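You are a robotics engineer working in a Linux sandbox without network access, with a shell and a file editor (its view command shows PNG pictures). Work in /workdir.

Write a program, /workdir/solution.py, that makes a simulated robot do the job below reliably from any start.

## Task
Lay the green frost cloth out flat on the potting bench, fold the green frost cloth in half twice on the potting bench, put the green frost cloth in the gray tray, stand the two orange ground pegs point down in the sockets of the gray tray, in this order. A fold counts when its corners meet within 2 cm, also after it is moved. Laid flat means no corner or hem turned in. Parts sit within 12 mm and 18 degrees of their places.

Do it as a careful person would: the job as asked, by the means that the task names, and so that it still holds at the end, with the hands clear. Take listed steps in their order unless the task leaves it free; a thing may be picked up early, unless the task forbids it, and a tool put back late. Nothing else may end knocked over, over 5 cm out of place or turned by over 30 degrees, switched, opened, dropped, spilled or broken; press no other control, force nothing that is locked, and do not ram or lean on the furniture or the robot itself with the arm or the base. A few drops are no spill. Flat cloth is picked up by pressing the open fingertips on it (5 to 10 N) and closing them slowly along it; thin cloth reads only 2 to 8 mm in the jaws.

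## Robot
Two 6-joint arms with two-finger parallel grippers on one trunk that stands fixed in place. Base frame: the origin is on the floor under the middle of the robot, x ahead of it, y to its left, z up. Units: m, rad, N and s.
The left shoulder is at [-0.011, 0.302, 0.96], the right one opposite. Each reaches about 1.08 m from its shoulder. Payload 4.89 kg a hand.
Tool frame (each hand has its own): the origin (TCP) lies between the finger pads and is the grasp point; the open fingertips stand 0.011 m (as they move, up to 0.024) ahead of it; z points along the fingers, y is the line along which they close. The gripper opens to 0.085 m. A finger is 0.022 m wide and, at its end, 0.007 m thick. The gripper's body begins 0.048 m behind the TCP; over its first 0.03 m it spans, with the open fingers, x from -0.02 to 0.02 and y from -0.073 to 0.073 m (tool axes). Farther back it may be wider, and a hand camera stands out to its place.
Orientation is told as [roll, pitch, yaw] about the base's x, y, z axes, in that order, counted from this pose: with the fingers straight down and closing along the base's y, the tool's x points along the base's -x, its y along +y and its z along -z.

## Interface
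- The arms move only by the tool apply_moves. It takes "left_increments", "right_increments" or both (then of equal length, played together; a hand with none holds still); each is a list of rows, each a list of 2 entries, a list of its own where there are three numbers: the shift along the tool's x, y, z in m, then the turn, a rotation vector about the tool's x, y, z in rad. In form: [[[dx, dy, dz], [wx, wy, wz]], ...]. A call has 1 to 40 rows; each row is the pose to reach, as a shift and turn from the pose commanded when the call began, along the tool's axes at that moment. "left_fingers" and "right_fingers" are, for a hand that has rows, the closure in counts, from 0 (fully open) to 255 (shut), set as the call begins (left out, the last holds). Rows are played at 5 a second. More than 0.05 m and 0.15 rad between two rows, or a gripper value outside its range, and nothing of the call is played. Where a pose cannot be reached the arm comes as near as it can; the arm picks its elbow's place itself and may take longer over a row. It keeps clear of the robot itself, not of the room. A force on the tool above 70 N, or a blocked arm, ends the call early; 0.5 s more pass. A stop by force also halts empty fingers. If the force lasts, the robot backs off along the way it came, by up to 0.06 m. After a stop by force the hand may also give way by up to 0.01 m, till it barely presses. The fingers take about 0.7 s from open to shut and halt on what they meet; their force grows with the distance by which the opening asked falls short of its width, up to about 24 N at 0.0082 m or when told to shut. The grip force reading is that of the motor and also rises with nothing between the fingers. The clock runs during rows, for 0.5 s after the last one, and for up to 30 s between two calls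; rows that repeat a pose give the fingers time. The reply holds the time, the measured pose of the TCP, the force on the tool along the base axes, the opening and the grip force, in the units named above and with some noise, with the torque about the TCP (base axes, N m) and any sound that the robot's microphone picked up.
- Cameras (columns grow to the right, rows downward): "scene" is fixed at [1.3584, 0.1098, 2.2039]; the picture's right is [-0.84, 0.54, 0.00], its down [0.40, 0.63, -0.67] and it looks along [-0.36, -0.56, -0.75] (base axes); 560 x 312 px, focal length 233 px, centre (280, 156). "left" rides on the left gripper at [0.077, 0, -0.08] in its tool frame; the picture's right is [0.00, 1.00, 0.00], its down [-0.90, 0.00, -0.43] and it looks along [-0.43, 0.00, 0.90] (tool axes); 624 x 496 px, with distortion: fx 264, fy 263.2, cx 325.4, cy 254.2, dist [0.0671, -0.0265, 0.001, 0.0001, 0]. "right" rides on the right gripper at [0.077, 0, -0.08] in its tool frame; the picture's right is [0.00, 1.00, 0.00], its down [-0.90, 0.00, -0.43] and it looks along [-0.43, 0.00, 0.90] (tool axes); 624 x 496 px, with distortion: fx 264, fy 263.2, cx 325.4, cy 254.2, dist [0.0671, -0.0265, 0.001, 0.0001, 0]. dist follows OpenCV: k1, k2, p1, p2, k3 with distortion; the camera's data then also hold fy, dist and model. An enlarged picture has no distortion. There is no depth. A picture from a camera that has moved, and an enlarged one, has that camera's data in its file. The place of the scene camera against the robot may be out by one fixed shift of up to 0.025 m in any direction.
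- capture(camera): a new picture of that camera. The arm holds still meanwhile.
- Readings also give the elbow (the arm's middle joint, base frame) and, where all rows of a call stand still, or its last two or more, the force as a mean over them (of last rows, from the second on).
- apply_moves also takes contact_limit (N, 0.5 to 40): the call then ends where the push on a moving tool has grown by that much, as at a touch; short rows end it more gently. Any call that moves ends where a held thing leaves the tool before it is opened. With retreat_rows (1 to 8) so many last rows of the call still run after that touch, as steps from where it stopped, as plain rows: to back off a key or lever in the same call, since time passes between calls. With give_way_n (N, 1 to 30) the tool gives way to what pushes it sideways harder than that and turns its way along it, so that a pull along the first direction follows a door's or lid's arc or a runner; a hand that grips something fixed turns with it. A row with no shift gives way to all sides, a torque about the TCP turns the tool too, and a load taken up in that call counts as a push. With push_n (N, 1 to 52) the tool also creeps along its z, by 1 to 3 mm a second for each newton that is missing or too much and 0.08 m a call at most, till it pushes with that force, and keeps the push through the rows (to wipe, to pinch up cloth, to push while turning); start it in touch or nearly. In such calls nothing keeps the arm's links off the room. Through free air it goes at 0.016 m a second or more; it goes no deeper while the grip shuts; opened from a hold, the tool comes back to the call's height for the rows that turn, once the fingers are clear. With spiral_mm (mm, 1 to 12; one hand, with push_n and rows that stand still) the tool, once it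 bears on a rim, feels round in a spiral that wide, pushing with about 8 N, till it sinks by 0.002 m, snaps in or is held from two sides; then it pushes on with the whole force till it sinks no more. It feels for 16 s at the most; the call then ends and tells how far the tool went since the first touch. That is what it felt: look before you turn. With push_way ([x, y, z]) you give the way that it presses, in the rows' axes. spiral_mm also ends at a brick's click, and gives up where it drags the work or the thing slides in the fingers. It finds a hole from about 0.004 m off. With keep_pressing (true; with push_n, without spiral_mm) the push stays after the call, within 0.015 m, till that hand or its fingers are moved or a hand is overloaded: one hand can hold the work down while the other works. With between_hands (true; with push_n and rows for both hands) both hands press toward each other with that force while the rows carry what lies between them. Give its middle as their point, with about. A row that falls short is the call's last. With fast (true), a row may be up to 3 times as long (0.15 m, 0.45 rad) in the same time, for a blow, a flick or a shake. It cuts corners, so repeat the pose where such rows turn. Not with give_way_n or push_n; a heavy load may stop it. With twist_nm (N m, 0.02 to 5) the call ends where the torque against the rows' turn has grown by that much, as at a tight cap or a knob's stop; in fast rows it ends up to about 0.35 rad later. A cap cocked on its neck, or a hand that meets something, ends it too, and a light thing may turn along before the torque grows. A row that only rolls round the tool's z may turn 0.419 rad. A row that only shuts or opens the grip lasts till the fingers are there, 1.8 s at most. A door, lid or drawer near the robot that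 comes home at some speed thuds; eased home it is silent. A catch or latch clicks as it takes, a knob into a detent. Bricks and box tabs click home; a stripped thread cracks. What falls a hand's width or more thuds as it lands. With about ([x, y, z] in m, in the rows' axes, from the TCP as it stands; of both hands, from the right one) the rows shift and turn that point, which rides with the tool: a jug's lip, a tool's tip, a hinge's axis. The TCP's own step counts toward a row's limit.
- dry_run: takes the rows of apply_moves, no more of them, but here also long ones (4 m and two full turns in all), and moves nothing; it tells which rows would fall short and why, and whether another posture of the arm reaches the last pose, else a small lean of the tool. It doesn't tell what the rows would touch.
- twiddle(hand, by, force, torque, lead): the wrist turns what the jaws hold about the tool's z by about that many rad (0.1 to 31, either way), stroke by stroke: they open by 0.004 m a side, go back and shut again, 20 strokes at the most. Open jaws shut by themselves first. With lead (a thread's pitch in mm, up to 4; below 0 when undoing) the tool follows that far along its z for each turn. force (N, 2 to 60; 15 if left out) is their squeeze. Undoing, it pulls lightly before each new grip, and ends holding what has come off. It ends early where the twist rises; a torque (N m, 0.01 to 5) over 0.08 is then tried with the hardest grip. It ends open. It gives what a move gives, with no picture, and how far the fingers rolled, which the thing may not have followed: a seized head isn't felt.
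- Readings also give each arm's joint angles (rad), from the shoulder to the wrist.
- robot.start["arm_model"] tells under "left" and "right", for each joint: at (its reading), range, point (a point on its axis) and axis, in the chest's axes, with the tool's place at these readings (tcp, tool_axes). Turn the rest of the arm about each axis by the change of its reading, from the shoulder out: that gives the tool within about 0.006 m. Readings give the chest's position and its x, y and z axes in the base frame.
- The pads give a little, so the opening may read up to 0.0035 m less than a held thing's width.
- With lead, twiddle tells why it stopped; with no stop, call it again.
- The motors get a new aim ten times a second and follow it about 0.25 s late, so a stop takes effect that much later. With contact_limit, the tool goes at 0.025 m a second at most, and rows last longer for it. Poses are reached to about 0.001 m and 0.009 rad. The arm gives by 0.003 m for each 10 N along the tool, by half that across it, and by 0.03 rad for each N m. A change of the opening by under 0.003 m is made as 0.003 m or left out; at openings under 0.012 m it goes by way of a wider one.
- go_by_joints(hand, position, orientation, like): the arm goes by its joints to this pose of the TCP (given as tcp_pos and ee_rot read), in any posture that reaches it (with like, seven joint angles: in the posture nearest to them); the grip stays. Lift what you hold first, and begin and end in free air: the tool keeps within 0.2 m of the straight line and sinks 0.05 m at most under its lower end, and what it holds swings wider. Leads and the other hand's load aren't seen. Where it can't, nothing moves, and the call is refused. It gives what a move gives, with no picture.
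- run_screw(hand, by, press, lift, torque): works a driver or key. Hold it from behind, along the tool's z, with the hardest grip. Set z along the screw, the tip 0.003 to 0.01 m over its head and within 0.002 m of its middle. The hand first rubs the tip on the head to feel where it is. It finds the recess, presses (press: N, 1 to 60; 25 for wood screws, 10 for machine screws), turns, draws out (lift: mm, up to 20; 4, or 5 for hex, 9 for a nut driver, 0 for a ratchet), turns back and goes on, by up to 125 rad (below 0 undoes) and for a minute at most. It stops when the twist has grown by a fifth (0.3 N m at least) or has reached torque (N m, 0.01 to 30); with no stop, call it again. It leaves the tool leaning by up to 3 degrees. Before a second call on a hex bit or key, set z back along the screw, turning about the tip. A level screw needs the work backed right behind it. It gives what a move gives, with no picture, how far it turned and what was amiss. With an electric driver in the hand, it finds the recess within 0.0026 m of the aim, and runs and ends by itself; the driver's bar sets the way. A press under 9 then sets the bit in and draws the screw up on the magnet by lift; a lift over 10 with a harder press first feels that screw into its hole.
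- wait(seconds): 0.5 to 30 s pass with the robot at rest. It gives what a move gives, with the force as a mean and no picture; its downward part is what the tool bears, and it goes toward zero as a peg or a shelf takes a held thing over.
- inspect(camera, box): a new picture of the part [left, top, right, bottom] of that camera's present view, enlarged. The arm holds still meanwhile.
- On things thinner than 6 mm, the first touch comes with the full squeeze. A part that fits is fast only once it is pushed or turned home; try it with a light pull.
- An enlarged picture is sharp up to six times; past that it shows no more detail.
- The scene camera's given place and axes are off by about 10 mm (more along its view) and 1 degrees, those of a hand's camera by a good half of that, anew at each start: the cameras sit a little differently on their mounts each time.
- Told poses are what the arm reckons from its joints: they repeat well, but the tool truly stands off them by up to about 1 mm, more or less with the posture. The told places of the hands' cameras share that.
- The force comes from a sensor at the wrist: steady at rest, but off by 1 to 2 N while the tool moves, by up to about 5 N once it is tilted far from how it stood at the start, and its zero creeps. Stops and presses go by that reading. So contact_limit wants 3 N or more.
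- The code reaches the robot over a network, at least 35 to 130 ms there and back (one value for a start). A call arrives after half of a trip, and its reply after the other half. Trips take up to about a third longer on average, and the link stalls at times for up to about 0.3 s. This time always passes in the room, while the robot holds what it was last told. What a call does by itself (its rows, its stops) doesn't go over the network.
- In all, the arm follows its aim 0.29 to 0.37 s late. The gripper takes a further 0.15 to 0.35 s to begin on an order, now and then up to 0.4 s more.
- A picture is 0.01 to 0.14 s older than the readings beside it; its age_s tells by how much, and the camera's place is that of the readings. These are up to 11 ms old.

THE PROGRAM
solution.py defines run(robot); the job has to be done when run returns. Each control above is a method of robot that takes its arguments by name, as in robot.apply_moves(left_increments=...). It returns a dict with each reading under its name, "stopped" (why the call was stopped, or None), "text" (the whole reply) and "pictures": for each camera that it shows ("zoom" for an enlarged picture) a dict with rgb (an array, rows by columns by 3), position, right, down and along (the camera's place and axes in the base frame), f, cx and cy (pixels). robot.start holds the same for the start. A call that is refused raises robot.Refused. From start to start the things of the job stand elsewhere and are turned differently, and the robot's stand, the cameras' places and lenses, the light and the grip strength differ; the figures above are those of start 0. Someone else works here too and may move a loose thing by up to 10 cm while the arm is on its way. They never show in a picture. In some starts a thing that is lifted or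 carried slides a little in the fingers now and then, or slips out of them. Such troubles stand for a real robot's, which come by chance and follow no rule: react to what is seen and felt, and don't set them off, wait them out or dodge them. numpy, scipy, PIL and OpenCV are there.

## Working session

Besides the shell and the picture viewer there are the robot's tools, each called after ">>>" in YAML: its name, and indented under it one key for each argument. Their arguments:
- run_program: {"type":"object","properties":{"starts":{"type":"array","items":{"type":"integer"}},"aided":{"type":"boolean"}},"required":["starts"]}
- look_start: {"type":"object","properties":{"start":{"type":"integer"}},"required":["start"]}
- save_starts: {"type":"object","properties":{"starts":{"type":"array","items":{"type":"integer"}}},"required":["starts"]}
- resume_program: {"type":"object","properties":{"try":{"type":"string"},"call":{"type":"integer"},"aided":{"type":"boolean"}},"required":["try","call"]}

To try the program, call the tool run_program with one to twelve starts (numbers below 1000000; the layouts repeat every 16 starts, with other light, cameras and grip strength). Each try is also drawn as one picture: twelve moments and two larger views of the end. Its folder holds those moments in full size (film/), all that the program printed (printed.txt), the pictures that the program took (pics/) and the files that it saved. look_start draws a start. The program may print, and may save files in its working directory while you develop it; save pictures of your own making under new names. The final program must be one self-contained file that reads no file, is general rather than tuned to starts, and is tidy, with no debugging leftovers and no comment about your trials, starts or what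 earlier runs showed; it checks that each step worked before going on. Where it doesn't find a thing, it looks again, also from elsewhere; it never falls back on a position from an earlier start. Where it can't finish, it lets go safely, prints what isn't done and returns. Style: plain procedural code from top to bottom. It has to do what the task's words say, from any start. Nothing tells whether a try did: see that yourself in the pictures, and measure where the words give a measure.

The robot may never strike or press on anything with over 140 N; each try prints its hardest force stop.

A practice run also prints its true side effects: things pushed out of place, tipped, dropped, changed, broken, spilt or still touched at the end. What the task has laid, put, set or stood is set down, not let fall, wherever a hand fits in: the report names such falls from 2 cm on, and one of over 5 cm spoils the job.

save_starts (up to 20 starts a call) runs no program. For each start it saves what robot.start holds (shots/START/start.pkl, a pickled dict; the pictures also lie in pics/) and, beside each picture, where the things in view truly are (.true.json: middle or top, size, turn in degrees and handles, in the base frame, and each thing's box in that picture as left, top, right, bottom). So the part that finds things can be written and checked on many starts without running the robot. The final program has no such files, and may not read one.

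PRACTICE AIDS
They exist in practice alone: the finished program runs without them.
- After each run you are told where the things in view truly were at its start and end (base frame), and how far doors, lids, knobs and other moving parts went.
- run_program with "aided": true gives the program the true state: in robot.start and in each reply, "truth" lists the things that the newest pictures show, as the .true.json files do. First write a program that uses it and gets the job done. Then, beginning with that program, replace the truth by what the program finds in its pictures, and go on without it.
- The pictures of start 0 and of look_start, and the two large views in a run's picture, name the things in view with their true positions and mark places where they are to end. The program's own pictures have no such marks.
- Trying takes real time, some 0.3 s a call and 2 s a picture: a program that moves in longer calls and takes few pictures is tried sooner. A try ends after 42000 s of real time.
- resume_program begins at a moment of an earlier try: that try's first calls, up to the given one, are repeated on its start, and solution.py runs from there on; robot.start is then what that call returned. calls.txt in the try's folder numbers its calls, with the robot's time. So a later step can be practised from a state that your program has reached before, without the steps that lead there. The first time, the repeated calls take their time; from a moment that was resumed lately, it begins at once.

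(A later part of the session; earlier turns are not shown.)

```bash
cd /workdir; sed -n 1,360p dev/core.py
```

```text
from types import SimpleNamespace

import cv2
import numpy as np
from scipy.ndimage import gaussian_filter1d, maximum_filter1d
from scipy.optimize import least_squares
from scipy.spatial.distance import cdist
from scipy.spatial.transform import Rotation

HANDS = ("left", "right")
DOWN = np.diag([-1.0, 1.0, -1.0])
SHORT, LONG = 0.374, 0.453
EDGE, HEM, FAR, SIDE = -0.264, -0.056, 0.138, -0.195
RIGHTWARD, DRAG = np.array([0.0, -1.0]), np.array([0.914, -0.407])
PLUMB = np.pi / 2
TIP, SWIFT = 0.024, 0.1
SLANT = 0.9
BOTTLE = np.array([(0.056, -0.78, height) for height in (0.05, 0.1, 0.15, 0.2)])
RIM = 0.063
SOCKET = (-0.157, 0.06)
FINGERS_ROW = 318
APART = {"left": 0.25, "right": 0.55}
S = SimpleNamespace(slant=0.0)


class Unfinished(Exception):
    """A step could not be done."""


# ---------------------------------------------------------------- geometry

def unit(v):
    return np.asarray(v, float) / np.linalg.norm(v)


def heading(v):
    return np.arctan2(v[1], v[0])


def along(angle):
    return np.array([np.cos(angle), np.sin(angle)])


def wrap(angle):
    return (angle + np.pi) % (2 * np.pi) - np.pi


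def cross(a, b):
    return a[..., 0] * b[..., 1] - a[..., 1] * b[..., 0]


def to_bench(point):
    return S.axes.T @ (np.asarray(point) - S.origin)


def set_frame(origin, yaw):
    """Work in the frame with this origin and yaw from now on."""
    S.origin, S.axes = np.array(origin, float), Rotation.from_euler("z", yaw).as_matrix()
    S.shoulder = {h: to_bench(np.add(S.robot.start["chest position"], S.robot.start["arm_model"][h]["point"][0]))
                  for h in HANDS}
    S.aim, S.told = {}, {}
    for hand in HANDS:
        take_bearings(hand, 0.0)


def take_bearings(hand, yaw_near):
    """Make the pose that a hand has the one that it is meant to have."""
    place, axes = S.told[hand] = tool(hand)
    roll, pitch, yaw = Rotation.from_matrix(axes @ DOWN).as_euler("xyz")
    S.aim[hand] = np.array([*place, yaw_near + wrap(yaw - yaw_near), -pitch, roll])


def tool(hand):
    axes = Rotation.from_euler("xyz", S.now[hand + "_ee_rot"]).as_matrix() @ DOWN
    return to_bench(S.now[hand + "_tcp_pos"]), S.axes.T @ axes


def attitude(yaw=0.0, tilt=0.0, roll=0.0):
    return Rotation.from_euler("xyz", [roll, -tilt, yaw]).as_matrix() @ DOWN


def leaning(yaw, tilt, roll, swing):
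    """An attitude's angles after the wrist has swung toward a level direction by as much as that is long."""
    axes = Rotation.from_rotvec([-swing[1], swing[0], 0]).as_matrix() @ attitude(yaw, tilt, roll)
    roll, pitch, turned = Rotation.from_matrix(axes @ DOWN).as_euler("xyz")
    return yaw + wrap(turned - yaw), -pitch, roll


def arm_span(hand, place, axes):
    """How far upper arm and forearm must stretch for a tool pose, and the arm's bearing."""
    wrist = place - 0.242 * axes[:, 2] - S.shoulder[hand]
    offset = -0.134 if hand == "left" else 0.134
    bearing = heading(wrist) - np.arcsin(np.clip(offset / np.hypot(*wrist[:2]), -1, 1))
    side = np.array([*along(bearing + np.pi / 2), 0])
    return np.linalg.norm(wrist - offset * side - 0.1 * unit(np.cross(axes[:, 2], side))), bearing


def bearing_to(hand, spot):
    return arm_span(hand, np.array([*spot[:2], 0.0]), DOWN)[1]


def skeleton(hand, place, axes):
    """Points along the middle of an arm's links for a tool pose."""
    span, bearing = arm_span(hand, place, axes)
    side = np.array([*along(bearing + np.pi / 2), 0])
    base, offset, centre = S.shoulder[hand], (-0.134 if hand == "left" else 0.134) * side, place - 0.242 * axes[:, 2]
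    wrist = centre - 0.1 * unit(np.cross(axes[:, 2], side))
    way, run = unit(wrist - offset - base), min(0.425, (span ** 2 + 0.425 ** 2 - 0.392 ** 2) / (2 * span))
    elbow = base + run * way + np.sqrt(0.425 ** 2 - run ** 2) * np.cross(way, side)
    joints = [base, base + offset, elbow + offset, elbow, wrist - offset, wrist, centre, place + axes @ [0.03, 0, -0.07]]
    return np.concatenate([np.linspace(a, b, 10) for a, b in zip(joints, joints[1:])])


def strain(hand, place, axes):
    """By how much a tool pose is too far out, too near the arm's base or too near the bottle, and where to lean."""
    links, (span, bearing) = skeleton(hand, place, axes), arm_span(hand, place, axes)
    outward = np.array([*along(bearing), (place - links[0])[2]])
    cramped = max(0.18 - cdist(links[60:], links[:20]).min(), 0.2 - np.hypot(*(links[60] - links[0])[:2]), 0.161 - span)
    return max((span - 0.805, outward), (cramped, (links[0] - place) * [1, 1, 0]),
               (0.105 - cdist(links[30:], BOTTLE).min(), np.array([0, -1, 0])), key=lambda pair: pair[0])


def reaching(hand, pose, most=1.6):
    """The tool's place and axes for a pose, leaning about the fingertips as far as the arm demands."""
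    axes, options = attitude(*pose[3:]), []
    tips = pose[:3] + TIP * axes[:, 2]
    for _ in np.arange(0, most, 0.03):
        place = tips - TIP * axes[:, 2]
        excess, way = strain(hand, place, axes)
        options.append((excess, place, axes))
        if excess < 0:
            break
        axes = Rotation.from_rotvec(0.03 * unit(np.cross(axes[:, 2], way))).as_matrix() @ axes
    return min(options, key=lambda option: option[0])[1:]


def clearance(poses):
    """The least distance between the two arms' links, with the hands at these poses or else where they are."""
    return cdist(*(skeleton(h, *reaching(h, np.array(poses.get(h, S.aim[h]), float))) for h in HANDS)).min()


def within_reach(hand, pose):
    """Whether a hand can take a pose just as it is given."""
    return strain(hand, np.array(pose[:3]), attitude(*pose[3:]))[0] < 0 and abs(pose[3] - bearing_to(hand, pose)) < 2.8


def farthest(hand, y, z, lean):
    """How far over the bench a hand gets along a line, leaning by no more than so much."""
    for x in np.arange(0.2, EDGE, -0.01):
        if strain(hand, *reaching(hand, np.array([x, y, z + TIP, 0, 0, 0]), lean))[0] < 0:
            break
    return x


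# ------------------------------------------------------------------ motion

def act(name, **args):
    reply = getattr(S.robot, name)(**args)
    if "left_tcp_pos" in reply:
        S.now = reply
    return reply


def between(hand, start, end, share):
    """A pose part of the way from one to another, passing wide of the arm's base."""
    pose, base = start + share * (end - start), S.shoulder[hand][:2]
    radius = max(np.linalg.norm(pose[:2] - base), min(0.3, *(np.linalg.norm(p[:2] - base) for p in (start, end))))
    return np.array([*(base + radius * unit(pose[:2] - base)), *pose[2:]])


def move(step=0.045, fingers=None, settle=0, pressed=False, options=None, returning=False, **ways):
    """Lead hands through poses (x, y, z, yaw, tilt, roll); what is None or left out stays. True if undisturbed."""
    pace, origin = max(1.0, step / 0.045), {h: [tuple(S.aim[h])] for h in ways}
    rows = {h: [S.told[h] if pressed else tool(h)] for h in ways}
    for leg in zip(*ways.values()):
        ends = {h: np.array([old if new is None else new for old, new in zip(S.aim[h], [*pose] + [None] * 6)])
                for h, pose in zip(ways, leg)}
        count = max(max(np.linalg.norm((ends[h] - S.aim[h])[:3]) / step,
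                        np.linalg.norm((ends[h] - S.aim[h])[3:]) / (0.13 * pace)) for h in ways)
        for share in [*np.linspace(0, 1, int(count) + 2)[1:], 1.0][:None if pace > 1 and count > 0.1 else -1]:
            poses = {h: reaching(h, between(h, S.aim[h], ends[h], share)) for h in ways}
            gaps = {h: (place - rows[h][-1][0], Rotation.from_matrix(rows[h][-1][1].T @ axes).as_rotvec())
                    for h, (place, axes) in poses.items()}
            parts = 1 + int(max(max(np.linalg.norm(shift) / 0.048, np.linalg.norm(turn) / 0.14)
                                for shift, turn in gaps.values()) / pace)
            for hand, (shift, turn) in gaps.items():
                for _ in range(parts):
                    place, axes = rows[hand][-1]
                    rows[hand].append((place + shift / parts, axes @ Rotation.from_rotvec(turn / parts).as_matrix()))
        S.aim.update(ends)
    rows = {h: way + way[-1:] * settle for h, way in rows.items()}
    for first in range(0, len(next(iter(rows.values()))) - 1, 39):
        args = dict(options or {}, fast=True) if pace > 1 else dict(options or {})
        for hand, way in rows.items():
            place, axes = way[first]
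            args[hand + "_increments"] = [[(axes.T @ (p - place)).tolist(),
                                           Rotation.from_matrix(axes.T @ a).as_rotvec().tolist()]
                                          for p, a in way[first + 1:first + 40]]
            S.told[hand] = way[:first + 40][-1]
            if fingers is not None:
                args[hand + "_fingers"] = fingers
        reply = act("apply_moves", **args)
        if reply["stopped"] or max(np.linalg.norm(tool(h)[0] - S.told[h][0]) for h in ways) > 0.012:
            for hand in ways:
                take_bearings(hand, S.aim[hand][3])
            if "other arm" in reply["text"] and not returning:
                move(returning=True, **origin)
            return False
    return True


def can_go(hand, *poses):
    """Whether the robot says that a hand gets through these poses just as they are given."""
    place, axes = tool(hand)
    rows = [[(axes.T @ (pose[:3] - place)).tolist(), Rotation.from_matrix(axes.T @ attitude(*pose[3:])).as_rotvec().tolist()]
            for pose in np.array(poses)]
    return "short" not in S.robot.dry_run(**{hand + "_increments": rows})["text"]


def other(hand):
    return HANDS[hand == "left"]


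def parked(hand):
    """A pose for an idle hand, out of the other's way."""
    x, y = S.shoulder[hand][:2]
    spot = (max(x + 0.15, -0.45), min(y + 0.42, 0.67)) if hand == "left" else (max(x + 0.32, -0.25), -0.8)
    return (*spot, 0.36, 0.0, 0.0, 0.0)


def lift(hand, height):
    """The waypoint straight above a hand that is at least so high."""
    return None, None, max(S.aim[hand][2], height)


def park(hand):
    if np.linalg.norm(S.aim[hand] - parked(hand)) > 0.01:
        move(**{hand: [lift(hand, 0.2), parked(hand)]}, step=SWIFT, fingers=0)


def grip(hands, fingers, rows=2, **options):
    args = {}
    for hand in hands:
        args[hand + "_increments"] = [[[0, 0, 0], [0, 0, 0]]] * rows
        args[hand + "_fingers"] = fingers
    act("apply_moves", **args, **options)


def counts(opening):
    return int(round(255 * (1 - opening / 0.0853)))


# ------------------------------------------------------------------ seeing

def camera(picture, fix):
    """Place and axes of the camera in the working frame, with its mount's error taken out."""
    axes = S.axes.T @ np.array([picture["right"], picture["down"], picture["along"]]).T
    return to_bench(picture["position"]) + axes @ fix[:3], axes @ Rotation.from_rotvec(fix[3:]).as_matrix()


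def project(picture, fix, points):
    place, axes = camera(picture, fix)
    seen = (points - place) @ axes
    x, y = (np.clip(seen[..., i] / np.maximum(seen[..., 2], 1e-3), -1.5, 1.5) for i in (0, 1))
    k1, k2, p1, p2, k3 = picture.get("dist", np.zeros(5))
    r = x * x + y * y
    radial = 1 + k1 * r + k2 * r ** 2 + k3 * r ** 3
    x, y = x * radial + 2 * p1 * x * y + p2 * (r + 2 * x * x), y * radial + p1 * (r + 2 * y * y) + 2 * p2 * x * y
    return np.stack([picture["cx"] + picture["f"] * x, picture["cy"] + picture.get("fy", picture["f"]) * y], -1)


def top_view(picture, fix, middle, half, height, cell):
    """The picture drawn onto a level square (columns along x, rows along y), and which cells it shows."""
    ticks = np.arange(-half, half, cell)
    x, y = np.meshgrid(middle[0] + ticks, middle[1] + ticks)
    pixels = project(picture, fix, np.dstack([x, y, np.full_like(x, height)])).astype(np.float32)
    rgb = cv2.remap(np.ascontiguousarray(picture["rgb"]), pixels, None, cv2.INTER_CUBIC)
    shown = (pixels > 1).all(-1) & (pixels < np.array(picture["rgb"].shape[1::-1]) - 2).all(-1)
    return SimpleNamespace(rgb=rgb, shown=shown, pixels=pixels, corner=np.array(middle[:2]) - half, cell=cell, x=x, y=y)


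def logs_of(view):
    return np.log(cv2.GaussianBlur(view.rgb.astype(np.float32), (0, 0), 1.0) + 6).transpose(2, 0, 1)


def green_of(view):
    """Cells that are greener than the bench round them, in light or shade."""
    red, green, blue = logs_of(view)
    tint = green - (red + blue) / 2
    ground = np.median(np.append(tint[view.shown & (tint < 0.12)], 0.02))
    mask = ((tint > ground + 0.075) & (green > red - 0.05) & view.shown).astype(np.uint8)
    return cv2.morphologyEx(cv2.medianBlur(mask, 3), cv2.MORPH_CLOSE, np.ones((3, 3)))


def outline_of(view, mask):
    """The largest patch's border, counterclockwise, a point every millimetre; None without one."""
    borders = cv2.findContours(mask, cv2.RETR_EXTERNAL, cv2.CHAIN_APPROX_NONE)[0]
    border = max(borders, key=cv2.contourArea, default=None)
    if border is None or cv2.contourArea(border) * view.cell ** 2 < 0.0004:
        return None
    line = gaussian_filter1d(border[:, 0] * view.cell + view.corner, 1.0, axis=0, mode="wrap")
    line = line if cross(line, np.roll(line, -1, 0)).sum() > 0 else line[::-1]
    length = np.concatenate([[0], np.cumsum(np.linalg.norm(np.diff(line, axis=0), axis=1))])
    return np.stack([np.interp(np.arange(0, length[-1], 0.001), length, line[:, i]) for i in (0, 1)], 1)


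def straight_run(line):
    """How many millimetres of a line run straight from its start."""
    for length in range(10, min(len(line) // 2, 600), 5):
        if np.abs(cross(line[:length] - line[0], unit(line[length] - line[0]))).max() > 0.0012 + 0.000025 * length:
            break
    return length


def corners_of(line):
    """The outline's points that may be corners of the cloth, with their inward direction and a merit."""
    back, ahead = line - np.roll(line, 16, 0), np.roll(line, -16, 0) - line
    turn = np.arctan2(cross(back, ahead), (back * ahead).sum(1))
    found = []
    for index in np.flatnonzero((turn > 0.9) & (turn == maximum_filter1d(turn, 25, mode="wrap"))):
        onward = np.roll(line, -index, 0)
        sides = onward[4:], onward[::-1][3:]
        a, b = (unit(side[12:20].mean(0) - side[:8].mean(0)) for side in sides)
        angle = np.arctan2(cross(a, b), a @ b)
        if not 0.3 < angle < 2.4:
            continue
        tip = sides[0][:20].mean(0) + a * cross(sides[1][:20].mean(0) - sides[0][:20].mean(0), b) / cross(a, b)
        blunt = np.linalg.norm(line - tip, axis=1).min() * np.tan(angle / 2)
        runs = [straight_run(side) / 1000 for side in sides]
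        merit = -abs(angle - 1.55) / 0.25 - max(0, blunt - 0.0012) / 0.001 + np.log(min(*runs, 0.08) / 0.02)
        found.append(SimpleNamespace(place=tip if blunt < 0.003 and angle > 1.1 else line[index], inward=unit(a + b),
                                     index=index, angle=angle, blunt=blunt, runs=runs, merit=merit))
    return found


def orange_of(view):
    red, green, blue = logs_of(view)
    return np.minimum(red - blue, 3 * (red - green)) * view.shown


def pegs_in(view):
    """The orange pegs lying in a view: the middle of each and the way its point shows."""
    orange, found = orange_of(view), []
    for level in (0.6, 0.52, 0.7, 0.45, 0.85, 0.39, 0.33, 0.27, 1.0, 0.22):
        labels = cv2.connectedComponents((orange > level).astype(np.uint8))[1]
        for label in np.flatnonzero(np.abs(np.bincount(labels.ravel()) * view.cell ** 2 - 0.0018) < 0.0009):
            cells = np.stack([view.x[labels == label], view.y[labels == label]], 1)
            middle = cells.mean(0)
            way = np.linalg.svd(cells - middle, full_matrices=False)[2][0]
            run, side = (cells - middle) @ way, cross(way, cells - middle)
            place = middle + way * (run.max() + run.min()) / 2
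            if (0.088 < np.ptp(run) < 0.115 and 0.02 < np.ptp(side) < 0.042
                    and all(np.linalg.norm(place - peg.place) > 0.02 for peg in found)):
                found.append(SimpleNamespace(place=place, way=way * np.sign(run.max() + run.min())))
    return found


def shade_of(view):
    """A function that gives the view's brightness, on a logarithmic scale, at places."""
    shade = np.log(cv2.cvtColor(view.rgb, cv2.COLOR_RGB2GRAY).astype(np.float32) + 10)
```

```bash
cd /workdir; sed -n 360,700p dev/core.py
```

```text
    shade = np.log(cv2.cvtColor(view.rgb, cv2.COLOR_RGB2GRAY).astype(np.float32) + 10)
    shade = cv2.GaussianBlur(shade, (0, 0), 0.0006 / view.cell)
    return lambda points: cv2.remap(shade, ((points - view.corner) / view.cell).astype(np.float32), None,
                                    cv2.INTER_LINEAR, borderMode=cv2.BORDER_REPLICATE)


def rings_in(view):
    """Places that look like a socket's mouth in a view drawn at its height, with their merits, the best first."""
    at, grid = shade_of(view), np.dstack([view.x, view.y])
    rings = sum(np.tanh((at(grid + 0.012 * way) - at(grid + 0.0085 * way)) / 0.2)
                for way in along(np.arange(16) * np.pi / 8).T) / 16 * view.shown
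    rings = cv2.GaussianBlur(rings.astype(np.float32), (0, 0), 0.0007 / view.cell)
    peaks = (rings == cv2.dilate(rings, np.ones((15, 15)))) & (rings > 0.35)
    return sorted(zip(grid[peaks], rings[peaks]), key=lambda ring: -ring[1])[:25]


def tray_in(view):
    """The tray's middle, yaw and sockets in a view drawn at the height of its rim; None if it does not show."""
    at, rings, best = shade_of(view), rings_in(view), (0.9, None)
    for left, left_merit in rings:
        for right, right_merit in rings:
            if abs(np.linalg.norm(left - right) - 2 * SOCKET[1]) < 0.006:
                across = unit(left - right)
                ahead = np.array([across[1], -across[0]])
                middle = (left + right) / 2 - SOCKET[0] * ahead
                walls = middle + np.array([np.outer(np.linspace(-0.13, 0.0, 30), ahead) + side * 0.122 * across
                                           for side in (1, -1)])
                rim = np.tanh(np.ptp([at(walls + shift * across) for shift in np.linspace(-0.004, 0.004, 7)], axis=0) / 0.3)
                merit = min(left_merit, right_merit) + rim.mean(1).min()
                if merit > best[0]:
                    best = merit, SimpleNamespace(middle=middle, yaw=heading(ahead), sockets=[left, right], merit=merit)
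    return best[1]


def landmarks(picture):
    """Distinct spots on the bench in a picture: their rays in the camera's axes, looks and bearings."""
    place, axes = camera(picture, np.zeros(6))
    view = top_view(picture, np.zeros(6), place, 1.3 * place[2], 0.0, place[2] / 300)
    usable = (cv2.erode(view.shown.astype(np.uint8), np.ones((9, 9))) > 0) & (view.pixels[..., 1] < FINGERS_ROW)
    usable &= (view.x > EDGE) & (view.x < 0.2) & (view.y > -0.75)
    keys, looks = cv2.SIFT_create(2000, contrastThreshold=0.006).detectAndCompute(
        cv2.cvtColor(view.rgb, cv2.COLOR_RGB2GRAY), usable.astype(np.uint8))
    spots = np.array([[*((np.array(k.pt) - 0.25) * view.cell + view.corner), 0] for k in keys]).reshape(-1, 3)
    return SimpleNamespace(spots=spots, rays=(spots - place) @ axes, looks=looks, angles=np.radians([k.angle for k in keys]))


def mount_error(pictures):
    """The camera's shift and turn on its mount that make the pictures agree, and how many spots bear it out."""
    marks, pairs = [landmarks(p) for p in pictures], []
    for i, a in enumerate(marks):
        for j, b in enumerate(marks[:i]):
            if min(len(a.spots), len(b.spots)) > 1:
                same = np.array([(m.queryIdx, m.trainIdx) for m, n in cv2.BFMatcher().knnMatch(a.looks, b.looks, k=2)
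                                 if m.distance < 0.8 * n.distance], int).reshape(-1, 2).T
                same = same[:, (np.linalg.norm(a.spots[same[0]] - b.spots[same[1]], axis=1) < 0.04)
                            & (np.cos(a.angles[same[0]] - b.angles[same[1]]) > 0.9)]
                pairs.append(((i, a.rays[same[0]]), (j, b.rays[same[1]])))

    def misses(fix):
        cameras, gaps = [camera(p, fix) for p in pictures], [0.05 * fix]
        for pair in pairs:
            ends = []
            for index, rays in pair:
                place, rays = cameras[index][0], rays @ cameras[index][1].T
                ends.append(place[:2] - rays[:, :2] * place[2] / rays[:, 2:])
            gaps.append((ends[0] - ends[1]).ravel())
        return np.concatenate(gaps)

    fix = np.zeros(6)
    for scale in (0.01, 0.003, 0.001, 0.0005):
        fix = least_squares(misses, fix, loss="cauchy", f_scale=scale, x_scale=0.01).x
    return fix, (np.abs(misses(fix)[6:]).reshape(-1, 2).max(1) < 0.001).sum()


def snap(hand):
    return act("capture", camera=hand)["pictures"][hand]


def lens_now(hand):
    """The data of a hand's camera as it stands."""
    place, axes = tool(hand)
    return dict(S.lens[hand], position=S.origin + S.axes @ (place + axes @ S.mount[hand][0]),
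                **dict(zip(("right", "down", "along"), (S.axes @ axes @ S.mount[hand][1]).T)))


def enlarged(hand, middle, half, height, lowest):
    """A sharp picture of a level square, from where the hand stands."""
    lens = lens_now(hand)
    pixels = project(lens, S.fix[hand], np.array([[middle[0] + a, middle[1] + b, height]
                                                  for a in (-half, 0, half) for b in (-half, 0, half)]))
    low, high = np.maximum(pixels.min(0), 0), np.minimum(pixels.max(0), [lens["rgb"].shape[1], lowest])
    return act("inspect", camera=hand, box=[int(v) for v in (*low, *high)])["pictures"]["zoom"]


def zoom(hand, middle, half, height=0.002, cell=0.001, lowest=FINGERS_ROW):
    return top_view(enlarged(hand, middle, half, height, lowest), S.fix[hand], middle, half, height, cell)


def eye_pose(hand, eye, *angles):
    """The pose that puts the hand's camera at a place."""
    return (*(np.array(eye) - attitude(*angles) @ S.mount[hand][0]), *angles, *[0] * (3 - len(angles)))


# ------------------------------------------------------------------ survey

def wake(robot):
    S.robot, S.now = robot, robot.start
    set_frame((0, 0, 0.8), 0.0)
    S.lens = {h: robot.start["pictures"][h] for h in HANDS}
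    S.fix = {h: np.zeros(6) for h in HANDS}
    S.mount = {}
    for hand in HANDS:
        (place, axes), (eye, eye_axes) = tool(hand), camera(S.lens[hand], S.fix[hand])
        S.mount[hand] = axes.T @ (eye - place), axes.T @ eye_axes


def find_kit():
    """Take the bench's frame roughly from the two pegs, seen from high above."""
    for ahead, aside, yaw in ((0.5, 0.0, 0.0), (0.6, 0.15, 0.3), (0.42, -0.15, -0.3), (0.65, -0.1, 0.0)):
        move(left=[(ahead, aside + 0.25, 0.47, yaw)], right=[(ahead, aside - 0.3, 0.47, yaw)], fingers=0, settle=1)
        for hand in HANDS:
            pegs = pegs_in(top_view(snap(hand), S.fix[hand], (0.6, 0.0), 0.8, 0.022, 0.002))
            for a in pegs:
                for b in pegs:
                    gap = b.place - a.place
                    if 0.1 < np.linalg.norm(gap) < 0.18 and a.way @ b.way < -0.9 and cross(a.place, gap) > 0:
                        yaw = heading(gap) - np.pi / 2
                        set_frame((*((a.place + b.place) / 2 + 0.227 * along(yaw)), S.origin[2]), yaw)
                        return
    raise Unfinished("the pegs and the tray were not found")


def survey():
    """Measure the bench's height, the cameras' mounts and the tray, whose middle becomes the frame's origin."""
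    find_kit()
    move(left=[(-0.21, 0.2, 0.3, 0.0), (None, None, 0.055)], right=[(-0.05, -0.45, 0.4, 0.0), ()], fingers=255)
    if move(left=[(None, None, -0.02)], step=0.01, options={"contact_limit": 4}):
        raise Unfinished("the bench was not felt")
    S.origin[2] += tool("left")[0][2] - TIP
    S.aim["left"][2] = TIP
    move(left=[(None, None, 0.25)])
    eyes = {"left": (-0.2, 0.06, 0.32), "right": (-0.1, -0.45, 0.32)}
    pictures = {h: [] for h in HANDS}
    for angles in ((1.0, -0.2, 0.0), (0.0, -0.2, 0.4), (0.0, -0.2, -0.4), (-0.9, -0.2, 0.0), (0.0, 0.1, 0.0)):
        move(**{h: [eye_pose(h, eyes[h], *angles)] for h in HANDS}, fingers=0, settle=2)
        for hand in HANDS:
            pictures[hand].append(snap(hand))
    for hand in HANDS:
        S.fix[hand], support = mount_error(pictures[hand])
        note('fix', hand, (S.fix[hand] * 1000).round(1), support)
    tray = find_tray()
    set_frame(S.origin + S.axes @ [*tray.middle, 0], heading(S.axes[:, 0]) + tray.yaw)


def feel_edge():
    """Where the bench's front face is, by a touch with the side of the shut fingertips."""
    park("right")
    move(left=[lift("left", 0.15), (EDGE - 0.035, SIDE - 0.04, 0.1, 0.0, 0.0, 0.0), (None, None, TIP - 0.012)], fingers=255)
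    if move(left=[(EDGE + 0.02,)], step=0.004, options={"contact_limit": 4}):
        raise Unfinished("the bench's edge was not felt")
    brink = tips_of("left")[0] + 0.011
    note('brink', round(brink, 4), S.now['left_force'])
    move(left=[(brink - 0.02,), lift("left", 0.15)])
    return brink


def find_tray():
    for x, y, z, yaw in ((-0.2, 0.0, 0.32, 0.0), (-0.17, 0.06, 0.36, 0.4), (-0.25, -0.05, 0.42, -0.3)):
        move(left=[eye_pose("left", (x, y, z), yaw, 0.0)], fingers=0, settle=1)
        tray = tray_in(zoom("left", (-0.1, 0.0), 0.2, RIM, 0.0007))
        if tray:
            return tray
    raise Unfinished("the tray was not found")


# ------------------------------------------------------------------- cloth

def overview():
    """The cloth's outline, seen by the right hand from above the free part of the bench."""
    for y, height, half in ((-0.45, 0.52, 0.36), (-0.35, 0.6, 0.5), (-0.55, 0.58, 0.5)):
        for x in np.arange(max(-0.12, S.shoulder["right"][0] + 0.45), -0.5, -0.02):
            pose = eye_pose("right", (x, y, height), 0.0, np.arctan2(np.array([-0.3, 0.22]) - x, height).mean() - 0.18)
            if within_reach("right", pose):
                break
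        move(right=[lift("right", 0.15), pose], step=SWIFT, fingers=0, settle=1)
        view = zoom("right", (-0.04, y - 0.02), half)
        line = outline_of(view, green_of(view) * ((view.x < -0.01) | (view.y > -0.725)) * (view.x < 0.25))
        shown('over', view, line)
        if line is not None:
            return line
    raise Unfinished("the cloth was not found")


def roomy(spot, yaw, tilt, level):
    """Whether the hand and its camera stay clear of the bench, the kit and the things beyond the free part."""
    tips, axes = np.array([*spot, level]), attitude(yaw, tilt)
    x, y, z = tips + axes @ [0.1, 0, -0.104]
    body = tips + np.array([(a, b, -c) for a in (-0.03, 0.03) for b in (-0.06, 0.06) for c in (0.075, 0.1, 0.13)]) @ axes.T
    in_tray = (np.abs(body) < (0.15, 0.13, RIM + 0.008)).all(1).any() and not level
    return z > (0.1 if y > -0.16 else 0.06) and not (in_tray or x > -0.04 and y < -0.7 or x > 0.15 and y > -0.25)


def pinch_attitude(hand, spots, closing, yaw_near=None, level=0.0):
    """Yaw and tilt, with level fingertips, that reach some spots and close as nearly as may be along a direction."""
    bearing, options = bearing_to(hand, spots[0]), []
    for half_turn in (0, np.pi):
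        for skew in np.arange(-8, 9) / 10:
            yaw = bearing + wrap(heading(closing) - np.pi / 2 + half_turn + skew - bearing)
            for tilt in np.arange(-8, 4) / 10:
                cost = 2 * abs(skew) + abs(tilt) + 0.15 * abs(yaw - (bearing if yaw_near is None else yaw_near))
                options.append((cost, yaw, tilt))
    for _, yaw, tilt in sorted(options):
        if (roomy(spots[0], yaw, tilt, level)
                and all(within_reach(hand, tips_at(spot, z, yaw, tilt)) for spot in spots for z in (0.0, 0.03))
                and all(clearance({hand: tips_at(spots[0], z, yaw, tilt)}) > 0.175 for z in (0.0, 0.1))):
            return yaw, tilt
    return None


def tips_at(spot, height, yaw, tilt, roll=0.0):
    """The pose that has the shut fingertips at a height over a spot."""
    return (*(np.array([*spot, height]) - TIP * attitude(yaw, tilt, roll)[:, 2]), yaw, tilt, roll)


def tips_of(hand):
    place, axes = tool(hand)
    return place + TIP * axes[:, 2]


def holds(hand):
    return 0.0008 < S.now[hand + "_opening"] < 0.02


def rise(hand, heights, **options):
    """Go straight up by these heights, counted from the commanded pose."""
    up = tool(hand)[1][2]
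    act("apply_moves", **{hand + "_increments": [[(up * h).tolist(), [0, 0, 0]] for h in heights]}, **options)
    S.aim[hand][:3] = tool(hand)[0]


def ahead_at(opening):
    """How far the fingertips stand ahead of the TCP."""
    return TIP - 0.057 + np.sqrt(0.057 ** 2 - (opening / 2 - 0.0063) ** 2)


def standing(spot, height, opening, yaw, tilt, roll):
    """The pose that has the point between the fingertips over a spot and their lowest edge at a height."""
    axes = attitude(yaw, tilt, roll)
    drop = 0.011 * abs(axes[2, 0]) + (opening / 2 + 0.007) * abs(axes[2, 1])
    return (*(np.array([*spot, height + drop]) - ahead_at(opening) * axes[:, 2]), yaw, tilt, roll)


def astride(hold, opening, height, step):
    """The pose with the inner finger on the cloth at the hold's depth and the outer one lower by a step."""
    roll = hold.side * np.clip(step / (opening + 0.007), -0.16, 0.16)
    return standing(hold.place + (hold.depth - opening / 2) * hold.inward, height, opening, hold.yaw, hold.tilt, roll)


def wrench(hand):
    return np.array([S.now[hand + "_force"], S.now[hand + "_ft_torque"]]) @ S.axes


def finger_loads(hand, hold, zero):
    """What the inner fingertip bears, and what the outer one."""
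    opening, (force, torque) = S.now[hand + "_opening"], wrench(hand) - zero
    torque = torque - np.cross(ahead_at(opening) * tool(hand)[1][:, 2], force)
    surplus = torque @ np.cross([*hold.inward, 0], [0, 0, 1]) / (opening / 2 + 0.0035)
    return (force[2] + surplus) / 2, (force[2] - surplus) / 2


def hold_at(hand, place, inward, layers, depth, yaw_near=None, level=0.0):
    """How a hand may gather so many layers at a place on the cloth's edge; None if it cannot."""
    stance = pinch_attitude(hand, [place + share * depth * inward for share in (0.45, 1.0)], inward, yaw_near, level)
    return stance and SimpleNamespace(place=np.array(place[:2]), inward=inward, layers=layers, depth=depth, yaw=stance[0],
                                      tilt=stance[1], side=np.sign(along(stance[0] + np.pi / 2) @ inward))


def gather(hand, hold):
    """Press both fingertips evenly astride the cloth's edge and sweep it up against the inner one; tells the opening."""
    wide, step, height = hold.depth + 0.008, 0.0008 * hold.layers, -0.005; D.f = []
    move(**{hand: [lift(hand, 0.1), astride(hold, wide, 0.08, step), astride(hold, wide, 0.02, step)]}, fingers=counts(wide), settle=3)
    zero = wrench(hand)
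    move(**{hand: [astride(hold, wide, height, step)]}, step=0.012, settle=3)
    for opening in (wide, *np.arange(wide, 0.014, -0.008), 0.0):
        inner, outer = finger_loads(hand, hold, zero); D.f.append('%.0f/%.0f' % (inner, outer))
        step += np.clip((inner - outer) / 12000, -0.0008, 0.0008) * (S.now[hand + "_opening"] > 0.03)
        height += np.clip(inner + outer - 9, -5, 5) * 0.0003
        move(**{hand: [astride(hold, opening, height, step)]}, fingers=counts(opening), pressed=True, settle=3)
    move(**{hand: [astride(hold, 0.0, 0.012, step)]}, step=0.012, settle=1)
    note('   gather', hand, hold.depth, ' '.join(D.f), S.now[hand + "_opening"], inhand(hand))
    return S.now[hand + "_opening"]


def pinch(hand, hold, roll=0.07, level=0.0):
    """Press the open fingertips on the cloth, close them along it and lift a little; tells the opening.

    Near its base an arm is stiff, so there, as from a wide opening, the fingers close bit by bit.
    """
    spot, stance = hold.place + hold.depth * hold.inward, (hold.yaw, hold.tilt, roll * hold.side)
    wide = min(2 * hold.depth + 0.01, 0.062) if roll else 0.045
    move(**{hand: [lift(hand, level + 0.1)] + [tips_at(spot, level + z, *stance) for z in (0.08, 0.015)]}, fingers=counts(wide), settle=1)
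    move(**{hand: [tips_at(spot, -0.015, *stance)]}, step=0.01, options={"contact_limit": 4})
    rise(hand, [-0.002])
    if wide > 0.055 or np.linalg.norm(spot - S.shoulder[hand][:2]) < 0.55:
        for opening in np.linspace(wide, 0.012, 5)[1:]:
            grip([hand], counts(opening), rows=1)
    rise(hand, [0, 0.008, 0.016], **{hand + "_fingers": 255})
    note('   pinch', hand, hold.depth, S.now[hand + "_opening"], near(hand))
    return S.now[hand + "_opening"]
```

```bash
cd /workdir; cat dev/flat.py
```

```text
def corners_within(view, line):
    """The outline's corners, but for those that the view's own border makes."""
    inside = cv2.erode(view.shown.astype(np.uint8), np.ones((21, 21)), borderValue=0)
    return [c for c in (corners_of(line) if line is not None else [])
            if inside[tuple(np.clip((c.place - view.corner) / view.cell, 0, len(inside) - 1).astype(int)[::-1])]]


def blunt_corner(line, inward):
    """The outline's outermost point against a direction, taken for a corner that is turned in."""
    return SimpleNamespace(place=line[np.argmin(line @ inward)], inward=unit(inward), merit=-4.0)


def closer_look(hand, corner, yaw, tilt):
    """A corner as it shows from close above it, or None."""
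    above = (*(np.array([*corner.place, 0.0]) - 0.125 * attitude(yaw, tilt)[:, 2]), yaw, tilt, 0.0)
    move(**{hand: [lift(hand, 0.12), above]}, step=SWIFT, fingers=0, settle=1)
    view = zoom(hand, corner.place, 0.07, cell=0.0005)
    line = outline_of(view, green_of(view))
    shown('close', view, line)
    if line is None or np.linalg.norm(line - corner.place, axis=1).min() > 0.03:
        return None
    alike = [c for c in corners_within(view, line) if np.linalg.norm(c.place - corner.place) < 0.035 and c.inward @ corner.inward > 0.7]
    blunt = blunt_corner(line[np.linalg.norm(line - corner.place, axis=1) < 0.035], corner.inward)
    return max(alike + [blunt], key=lambda c: c.merit)


def pick_corner(hand, corner, yaw_near=None, depth=0.016):
    """Look at a corner from close by and pinch it. A thin grip may hold the mere tip, so it is taken anew once."""
    raised = False
    for _ in range(4):
        hold = hold_at(hand, corner.place, corner.inward, 1, depth, yaw_near)
        corner = hold and closer_look(hand, corner, hold.yaw, hold.tilt)
        hold = corner and hold_at(hand, corner.place, corner.inward, 1, depth, yaw_near)
        if not hold:
            note('   no stance', hand, corner and corner.place)
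            return False
        opening = pinch(hand, hold)
        if opening > (0.00135 if raised else 0.00175):
            return True
        raised = opening > 0.0008
        depth = 0.015 if raised else min(depth + 0.005, 0.026)
        grip([hand], counts(0.04))
    return False


def slide(hand, start, shift, closing=RIGHTWARD, level=0.0):
    """Press the shut fingertips on something that lies about so high and draw it along."""
    stance = pinch_attitude(hand, [start + shift, start], closing, level=level)
    if stance:
        move(**{hand: [lift(hand, 0.14)] + [standing(start, level + z, 0.0, *stance, 0.0) for z in (0.08, 0.015)]}, fingers=255)
        move(**{hand: [standing(start, -0.004, 0.0, *stance, 0.0)]}, step=0.012, options={"contact_limit": 4})
        move(**{hand: [(None, None, S.aim[hand][2] - 0.002), (*(S.aim[hand][:2] + shift),)]}, step=0.02, settle=1)
        note('   slide', start.round(3), shift.round(3), S.now[hand + '_force'])
        move(**{hand: [lift(hand, 0.12)]})


def turn_out(corner):
    """Stroke outward with one slanting fingertip just above the cloth, which opens a corner that lies turned in."""
    hold = hold_at("right", corner.place, corner.inward, 1, 0.04)

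    def stroke(run, height):
        return standing(corner.place + run * corner.inward, height, 0.045, hold.yaw, hold.tilt, -0.45 * hold.side)

    move(right=[lift("right", 0.1), stroke(0.035, 0.07), stroke(0.035, 0.012)], fingers=counts(0.045))
    move(right=[stroke(0.035, -0.004)], step=0.012, options={"contact_limit": 4})
    level = S.aim["right"][2] - stroke(0.035, 0.0)[2] + 0.0025
    move(right=[stroke(0.035, level), stroke(-0.04, level), stroke(-0.045, 0.03), stroke(-0.02, 0.08)], step=0.012)
    note('   turn out', corner.place.round(3), round(level, 4))


def let_go(*hands, opening=0.06):
    grip(hands, counts(opening), rows=3)
    move(**{h: [(None, None, S.aim[h][2] + 0.1)] for h in hands})


# ------------------------------------------------- the cloth in both hands

def together(pose_of, way):
    """Both hands' ways through some stations, the right wrist giving way outward where the arms would meet."""
    def giving(pose, give):
        tips = np.array(pose[:3]) + TIP * attitude(*pose[3:])[:, 2]
        return tips_at(tips[:2], tips[2], *leaning(*pose[3:], give * unit(tips[:2] - S.shoulder["right"][:2])))

    stations = [max(({"left": pose_of("left", *station), "right": giving(pose_of("right", *station), give)}
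                     for give in (0.0, 0.2, 0.4, 0.6, 0.8)), key=lambda poses: min(clearance(poses), 0.18)) for station in way]
    return {h: [poses[h] for poses in stations] for h in HANDS}


def by_hem(left, across, span, way):
    """Ways for the hands that hold a hem from its left end on, through (distance ahead, height, the cloth's slope)."""
    ahead = np.array([-across[1], across[0]])

    def pose_of(hand, run, height, slope):
        side, square, flat = -1 if hand == "left" else 1, round(np.cos(S.turn[hand])), np.cos(slope) ** 2
        spot = left + run * ahead + (span / 2 + side * (span / 2 - 0.01 * flat)) * across
        yaw = heading(across) + S.turn[hand] + side * abs(square) * np.arctan(np.cos(slope))
        tilt = -side * square * np.arcsin(np.sin(slope) / np.sqrt(2))
        roll = -0.35 * np.cos(yaw) if hand == "left" and not square else 0.0
        swing = side * across * APART[hand] * flat * (span < 0.2)
        if hand == "left" and S.slant:
            swing = -S.slant * flat * unit(across + np.sign(np.cos(slope)) * ahead)
        return tips_at(spot, height, *leaning(yaw, tilt, roll, swing))

    return together(pose_of, way)


def carry(span, way, **options):
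    """Lead the held hem, square to the bench, through (x, height, the cloth's slope)."""
    return move(**by_hem(np.array([0.0, SIDE - 0.02 * (span < 0.378)]), RIGHTWARD, span, way), **options)


def both_hold():
    return all(holds(h) for h in HANDS)


def hang(slope, longest):
    """Lift the cloth in both hands, turn it square to the bench and draw it taut; tells the hands' distance or None."""
    left, right = (tips_of(h)[:2] for h in HANDS)
    span, top = np.linalg.norm(right - left) - 0.03, [(-0.17, LONG + 0.02, PLUMB)]
    move(**by_hem(left, unit(right - left), span, [(0.0, 0.07, (3 * slope + PLUMB) / 4)]), step=0.04)
    if both_hold() and carry(span, top):
        carry(longest, top, step=0.003 if slope else 0.0012, options={"contact_limit": 3})
        span = np.linalg.norm(tips_of("left") - tips_of("right")) - 0.003
        note('span %.3f' % span, [(S.now[h + '_opening'], near(h), round(np.degrees(S.aim[h][3]))) for h in HANDS], S.now['right_force']); scene('hang', 0.25, 0.42)
        return span if both_hold() else None
    return None


def drop_of(span):
    """How far the cloth hangs down when it is held by a long hem or by a short one."""
    return SHORT if span > 0.378 else LONG


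def trailing(start, travel, drop, low):
    """The way of a hem that lays the cloth hanging from it on the bench, touching down at a shallow angle."""
    runs = np.linspace(0, abs(travel), 9)
    heights = np.maximum(low, drop - np.interp(runs, (0, 0.05, 0.12, 0.205, 0.305, 0.6), (0.008, 0.026, 0.053, 0.118, 0.224, 0.65)))
    bends = np.minimum(2.4 * runs, np.interp(heights, (0.012, 0.07, 0.15, 0.26), (1.38, 1.0, 0.6, 0.33)))
    return [*zip(start + np.sign(travel) * runs, heights, PLUMB + np.sign(travel) * bends)]


def lay(span, start, end, low):
    """Lay the hanging cloth on the bench from one x to another, and bring the held hem down there."""
    drop = drop_of(span)
    return (carry(span, [(start, drop + 0.02, PLUMB)], settle=4)
            and carry(span, trailing(start, end - start, drop, low) + [(end, low, PLUMB + 1.38 * np.sign(end - start))],
                      step=0.025, settle=1))


# ------------------------------------------------------------- laying flat

def usable(corner):
    x, y = corner.place
    return EDGE + 0.012 < x < 0.22 and -0.76 < y < -0.165 and hold_at("right", corner.place, corner.inward, 1, 0.04)


def comb(span):
    """Let the cloth down before the bench and draw it over the edge, which strokes its lower hem straight."""
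    end = min(FAR, farthest("left", SIDE, 0.03, 0.65))
    carry(span, [(EDGE - 0.045, SHORT + 0.03, PLUMB)], settle=4)
    carry(span, [(EDGE - 0.045, min(0.3, end - EDGE - 0.05), PLUMB), (end - 0.08, 0.08, 2.5), (end, 0.022, 2.95)], step=0.025, settle=1)


def trailing_tips():
    """The corners of the cloth that lies before the left hand which the right may take next, the best first."""
    line = overview()
    tips = [c for c in corners_of(line) if c.inward[0] < -0.3 and c.merit > -4]
    farthest_out = blunt_corner(line, [-1.0, 0.0])
    tips += [farthest_out] * all(np.linalg.norm(c.place - farthest_out.place) > 0.03 for c in tips)
    tips = [c for c in tips if c.place[0] > EDGE + 0.07 and usable(c)]
    note('tips', [(c.place.round(3), round(c.merit, 1)) for c in tips])
    return sorted(tips, key=lambda c: -np.clip(c.merit, -2.0, -0.5) - 10 * c.place[1])[:2]


def next_corner(span, triangle):
    """Lay the cloth down toward the robot and move the right hand on to a corner that trails next to the left one."""
    start = min(farthest("left", SIDE - 0.02, 0.29 if triangle else LONG, 1.6), farthest("right", SIDE, 0.0, 0.2) + 0.045, 0.1)
    if triangle:
        carry(span, [(min(start, 0.01), 0.315, PLUMB)], settle=4)
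        carry(span, [(min(start, 0.01) - 0.14, 0.215, 1.25), (-0.235, 0.05, 0.6)], step=0.025)
    else:
        lay(span, start, -0.25, 0.05)
    if not both_hold():
        return False
    let_go("right")
    move(left=[(-0.27, -0.185) if triangle else (-0.29, -0.2) if start > 0.03 else (-0.36, -0.15)])
    S.turn = {"left": max(S.turn["left"] - np.pi, -1.25), "right": 0.0}
    tips = trailing_tips() if holds("left") else []
    for tip in tips:
        if pick_corner("right", tip, -1.0):
            if S.now["right_opening"] < 0.0025 or tip is tips[-1]:
                return True
            let_go("right")
    return False


def spread(slope, longest):
    """With two corners in the hands, go on to a hem, the long one if it may be; True if the cloth was laid out by it."""
    span, fresh = hang(slope, longest), slope != PLUMB
    if span and not (fresh and span > 0.378):
        span, fresh = next_corner(span, not fresh) and hang(np.pi, 0.58), False
    if span and span > LONG + 0.015:
        span = next_corner(span, True) and hang(np.pi, 0.58)
    if not span or span > LONG + 0.015:
        return False
    if fresh and span > 0.39:
        comb(span)
    else:
        lay(span, EDGE + 0.01, min(0.05, farthest("left", SIDE - 0.02, 0.01, 0.5)), 0.09)
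    scene('away', 0.05, 0.36)
    if not both_hold():
        return False
    let_go(*HANDS, opening=0.07)
    return True


def watch_edge():
    """The outline and corners of what lies on the bench by its front edge, as the left hand sees them."""
    view = zoom("left", (-0.16, -0.28), 0.16)
    line = outline_of(view, green_of(view) * (view.x > EDGE + 0.003))
    shown('tail', view)
    return line, corners_within(view, line)


def take_tail():
    """Draw the cloth that hangs from the right hand over the bench's edge, and take its last corner in the left."""
    crossing, aside = np.array([EDGE, -0.235]), along(-0.9)
    for height in (0.38, 0.27):
        park("left")
        move(right=[(None, None, 0.32, None, 0, 0), (-0.2, -0.3, 0.62, 0.9), (*(crossing - 0.05 * DRAG),)], settle=4)
        move(right=[(None, None, height), (*(crossing + (height - 0.04) * DRAG), 0.24)], step=0.03)
        if not holds("right"):
            return False
        move(left=[eye_pose("left", (-0.25, -0.1, 0.3), 0.0, 0.0)], step=SWIFT, fingers=0, settle=1)
        for _ in range(6):
            line = watch_edge()[0]
            if line is None or line[:, 0].min() > EDGE + 0.025:
                break
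            pull = 0.022 if line[:, 0].min() > EDGE + 0.006 else 0.045
            move(right=[(*(S.aim["right"][:3] + pull * np.array([*DRAG, 0.3])),)], step=0.02, settle=1)
        reach, height = min(np.linalg.norm(S.aim["right"][:2] - crossing), 0.46), S.aim["right"][2] - 0.05
        for more in (0.0, 0.06):
            move(right=[(*(crossing + (reach + more) * aside), height, 0.65)])
            tail = min(watch_edge()[1], key=lambda c: c.place @ DRAG - 0.012 * max(c.merit, -3), default=None)
            note('tail', tail and (tail.place.round(3), round(tail.merit, 1)), near('right'))
            if not holds("right"):
                return False
            if tail and tail.place[0] > EDGE + 0.012 and -0.335 < tail.place[1] < -0.165:
                if pick_corner("left", tail, 0.8):
                    return True
                break
    move(right=[(None, None, 0.06)])
    let_go("right")
    return False


def make_room(corner):
    """Lean the right hand about its fingertips if its arm would bar the left one from a corner."""
    if clearance({"left": (*corner.place, 0.12, 0.8, 0.3, 0.0)}) < 0.21:
        move(right=[tips_at(tips_of("right")[:2], 0.02, S.aim["right"][3], -0.55)])


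def take_hem(hem):
    """Take the near hem's left and right corner in the two hands, or else nothing."""
    left, right = hem
    way = heading(right.place - left.place)
    if not pick_corner("right", right, way + np.pi / 4):
        return False
    make_room(left)
    if not pick_corner("left", left, 0.8):
        let_go("right")
        return False
    S.turn = {"left": np.pi * round((S.aim["left"][3] - way + np.pi / 4) / np.pi), "right": 0.0}
    return True


def box_of(line):
    """The outline's near left, far left, far right and near right corners."""
    return np.array([line[np.argmax(line @ way)] for way in ([-1, 1], [1, 1], [1, -1], [-1, -1])])


def area_of(line):
    return cross(line, np.roll(line, -1, 0)).sum() / 2


def four_corners(line):
    """Where the outline's four sides would meet, in the order of its box, and how far the cloth keeps from there."""
    corners = []
    for outward in ([-1, 1], [1, 1], [1, -1], [-1, -1]):
        onward = np.roll(line, -np.argmax(line @ outward), 0)
        (p, a), (q, b) = ((side[35:65].mean(0), unit((side[65:95] - side[35:65]).mean(0))) for side in (onward, onward[::-1]))
        tip = p + a * cross(q - p, b) / cross(a, b) if abs(a @ b) < 0.3 else onward[0] + 0.03 * unit(outward)
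        gaps = np.linalg.norm(line - tip, axis=1)
        corners.append(SimpleNamespace(tip=tip, gap=gaps.min(), place=line[gaps.argmin()], inward=-unit(outward)))
    return corners


def tidy_up(line, stroked):
    """If the cloth lies open by a long hem, turn out a corner or draw it away from the bench's edge; True if so."""
    box = box_of(line)
    far, lags = box[1:3], FAR - box[1:3, 0]
    if not (LONG - 0.06 < far[0, 1] - far[1, 1] < LONG + 0.02 and area_of(line) > -0.85 * area_of(box)):
        return False
    overhangs = line[:, 0].min() < EDGE + 0.014
    ears = [c for c in four_corners(line) if c.gap > 0.011 and not times_in(stroked, c.place) and usable(c)]
    aside = np.clip(SIDE + 0.005 - LONG / 2 - far[:, 1].mean(), -0.03, 0.03)
    if ears and len(stroked) < 5 and (overhangs or area_of(line) > 0.92 * SHORT * LONG):
        stroked.append(ears[0].place)
        turn_out(ears[0])
    elif overhangs and lags.min() > 0.03:
        middle = line[np.argmin(np.linalg.norm(line - far.mean(0), axis=1))]
        slide("right", middle - [0.03, 0.0], np.array([lags.min() - 0.01, aside]))
    elif overhangs and lags.max() > 0.004:
        side = lags.argmax()
        slide("right", far[side] + [-0.025, 0.025 if side else -0.025], np.array([min(lags[side] + 0.012, 0.06), aside / 2]))
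    else:
        return False
    return True


def near_hem(line):
    """The two ends of the outline's near side, be they sound corners or not; None if they make no hem."""
    ends = []
    for inward in ([1.0, -1.0], [1.0, 1.0]):
        blunt = blunt_corner(line, inward)
        ends.append(max([blunt] + [c for c in corners_of(line) if np.linalg.norm(c.place - blunt.place) < 0.025
                                   and c.inward @ blunt.inward > 0.8], key=lambda c: c.merit))
    hem = ends[1].place - ends[0].place
    return ends if 0.27 < -hem[1] < LONG + 0.02 and abs(hem[0]) < 0.15 else None


def draw_off_board(hem):
    """If a hem's left corner lies on the board, draw the hem to the right by its other corner."""
    left, right = hem
    if left.place[1] < -0.168 or not usable(right):
        return False
    slide("right", right.place + 0.035 * right.inward, (left.place[1] + 0.21) * RIGHTWARD)
    return True


def dent_of(line):
    """How far the outline strays from four straight sides."""
    box = np.array([c.tip for c in four_corners(line)])
    return np.abs([cross(line - a, unit(b - a)) for a, b in zip(box, np.roll(box, 1, 0))]).min(0).max()


def lies_flat(line):
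    box = box_of(line)
    return (area_of(line) > 0.965 * SHORT * LONG and max(c.gap for c in four_corners(line)) <= 0.011 and dent_of(line) < 0.016
            and np.linalg.norm(box[0] - box[3]) > LONG - 0.03 and box[0, 1] > -0.3 and box[:, 0].min() > EDGE + 0.008)


def lies_folded(line):
    return area_of(line) < 0.58 * SHORT * LONG and len(line) > 600 and dent_of(line) < 0.02 and max(c.gap for c in four_corners(line)) < 0.025


def take_any(line, tried):
    """Take the likeliest corner in the right hand, or else any part of the cloth's edge; of folds, the top layer."""
    corner = max(filter(usable, corners_of(line)), key=lambda c: c.merit - 3 * times_in(tried, c.place), default=None)
    if corner and times_in(tried, corner.place) < 2:
        tried.append(corner.place)
        if lies_folded(line):
            pinch("right", hold_at("right", corner.place + 0.02 * corner.inward, corner.inward, 1, 0.035), roll=0.0)
        else:
            pick_corner("right", corner)
        return
    sides = np.roll(line, -8, 0) - np.roll(line, 8, 0)
    edge = [SimpleNamespace(place=place, inward=along(heading(side) + np.pi / 2)) for place, side in zip(line[::20], sides[::20])]
    edge.sort(key=lambda e: times_in(tried, e.place) - np.linalg.norm(e.place - line.mean(0)))
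    spot = next(filter(usable, edge), None)
    if spot is None:
        raise Unfinished("the cloth lies out of reach")
    tried.append(spot.place)
    gather("right", hold_at("right", spot.place, spot.inward, 1, 0.04))


def times_in(tried, place):
    return sum(np.linalg.norm(place - earlier) < 0.015 for earlier in tried)


def clear_hands():
    """Put down what the left hand holds, unless the right holds it too, and get that hand out of the way."""
    S.slant = 0.0
    if both_hold():
        let_go("left")
    elif holds("left"):
        park("right")
        y = next((y for y in (-0.33, -0.28) if clearance({"left": (-0.17, y, 0.56, 0, 0, 0)}) > 0.19), -0.24)
        move(left=[(None, None, 0.3, None, 0, 0), (-0.17, y, 0.56, 0.0)], settle=2)
        move(left=[(None, None, 0.25), (min(0.0, farthest("left", y, 0.0, 0.5)), y, 0.05)], step=0.035)
        let_go("left")
    park("left")


def lay_flat():
    """Open the cloth till it lies flat with a long hem toward the robot; tells its outline."""
    tried, stroked, laid, passes = [], [], False, 0
    for _ in range(60):
        clear_hands()
        if not holds("right"):
            line = overview()
            note('area %.2f' % (area_of(line) / SHORT / LONG), *(['gaps', [round(c.gap * 1000) for c in four_corners(line)], 'dent %.0f' % (dent_of(line) * 1000), 'T', D.truth and D.truth['lies_open']] if area_of(line) > 0.8 * SHORT * LONG else []))
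            if lies_flat(line):
                return line
            if S.now['time'] - D.t0 > D.cap: raise Unfinished('slow')
            if tidy_up(line, stroked):
                continue
            share = area_of(line) / SHORT / LONG
            hem = near_hem(line) if (share > 0.3 if laid else share > 0.55 and not lies_folded(line)) else None
            stroked, passes = [], passes + 1
            if hem and passes < 6 and draw_off_board(hem):
                continue
            if hem and passes < 6 and all(map(usable, hem)):
                laid = not take_hem(hem) or spread(0.0, np.linalg.norm(hem[0].place - hem[1].place) + 0.04)
                continue
            take_any(line, tried)
        laid, passes = False, 0
        if holds("right") and take_tail():
            S.turn = {h: np.pi / 2 for h in HANDS}
            laid = spread(PLUMB, 0.6)
    raise Unfinished("the cloth does not lie flat")
```

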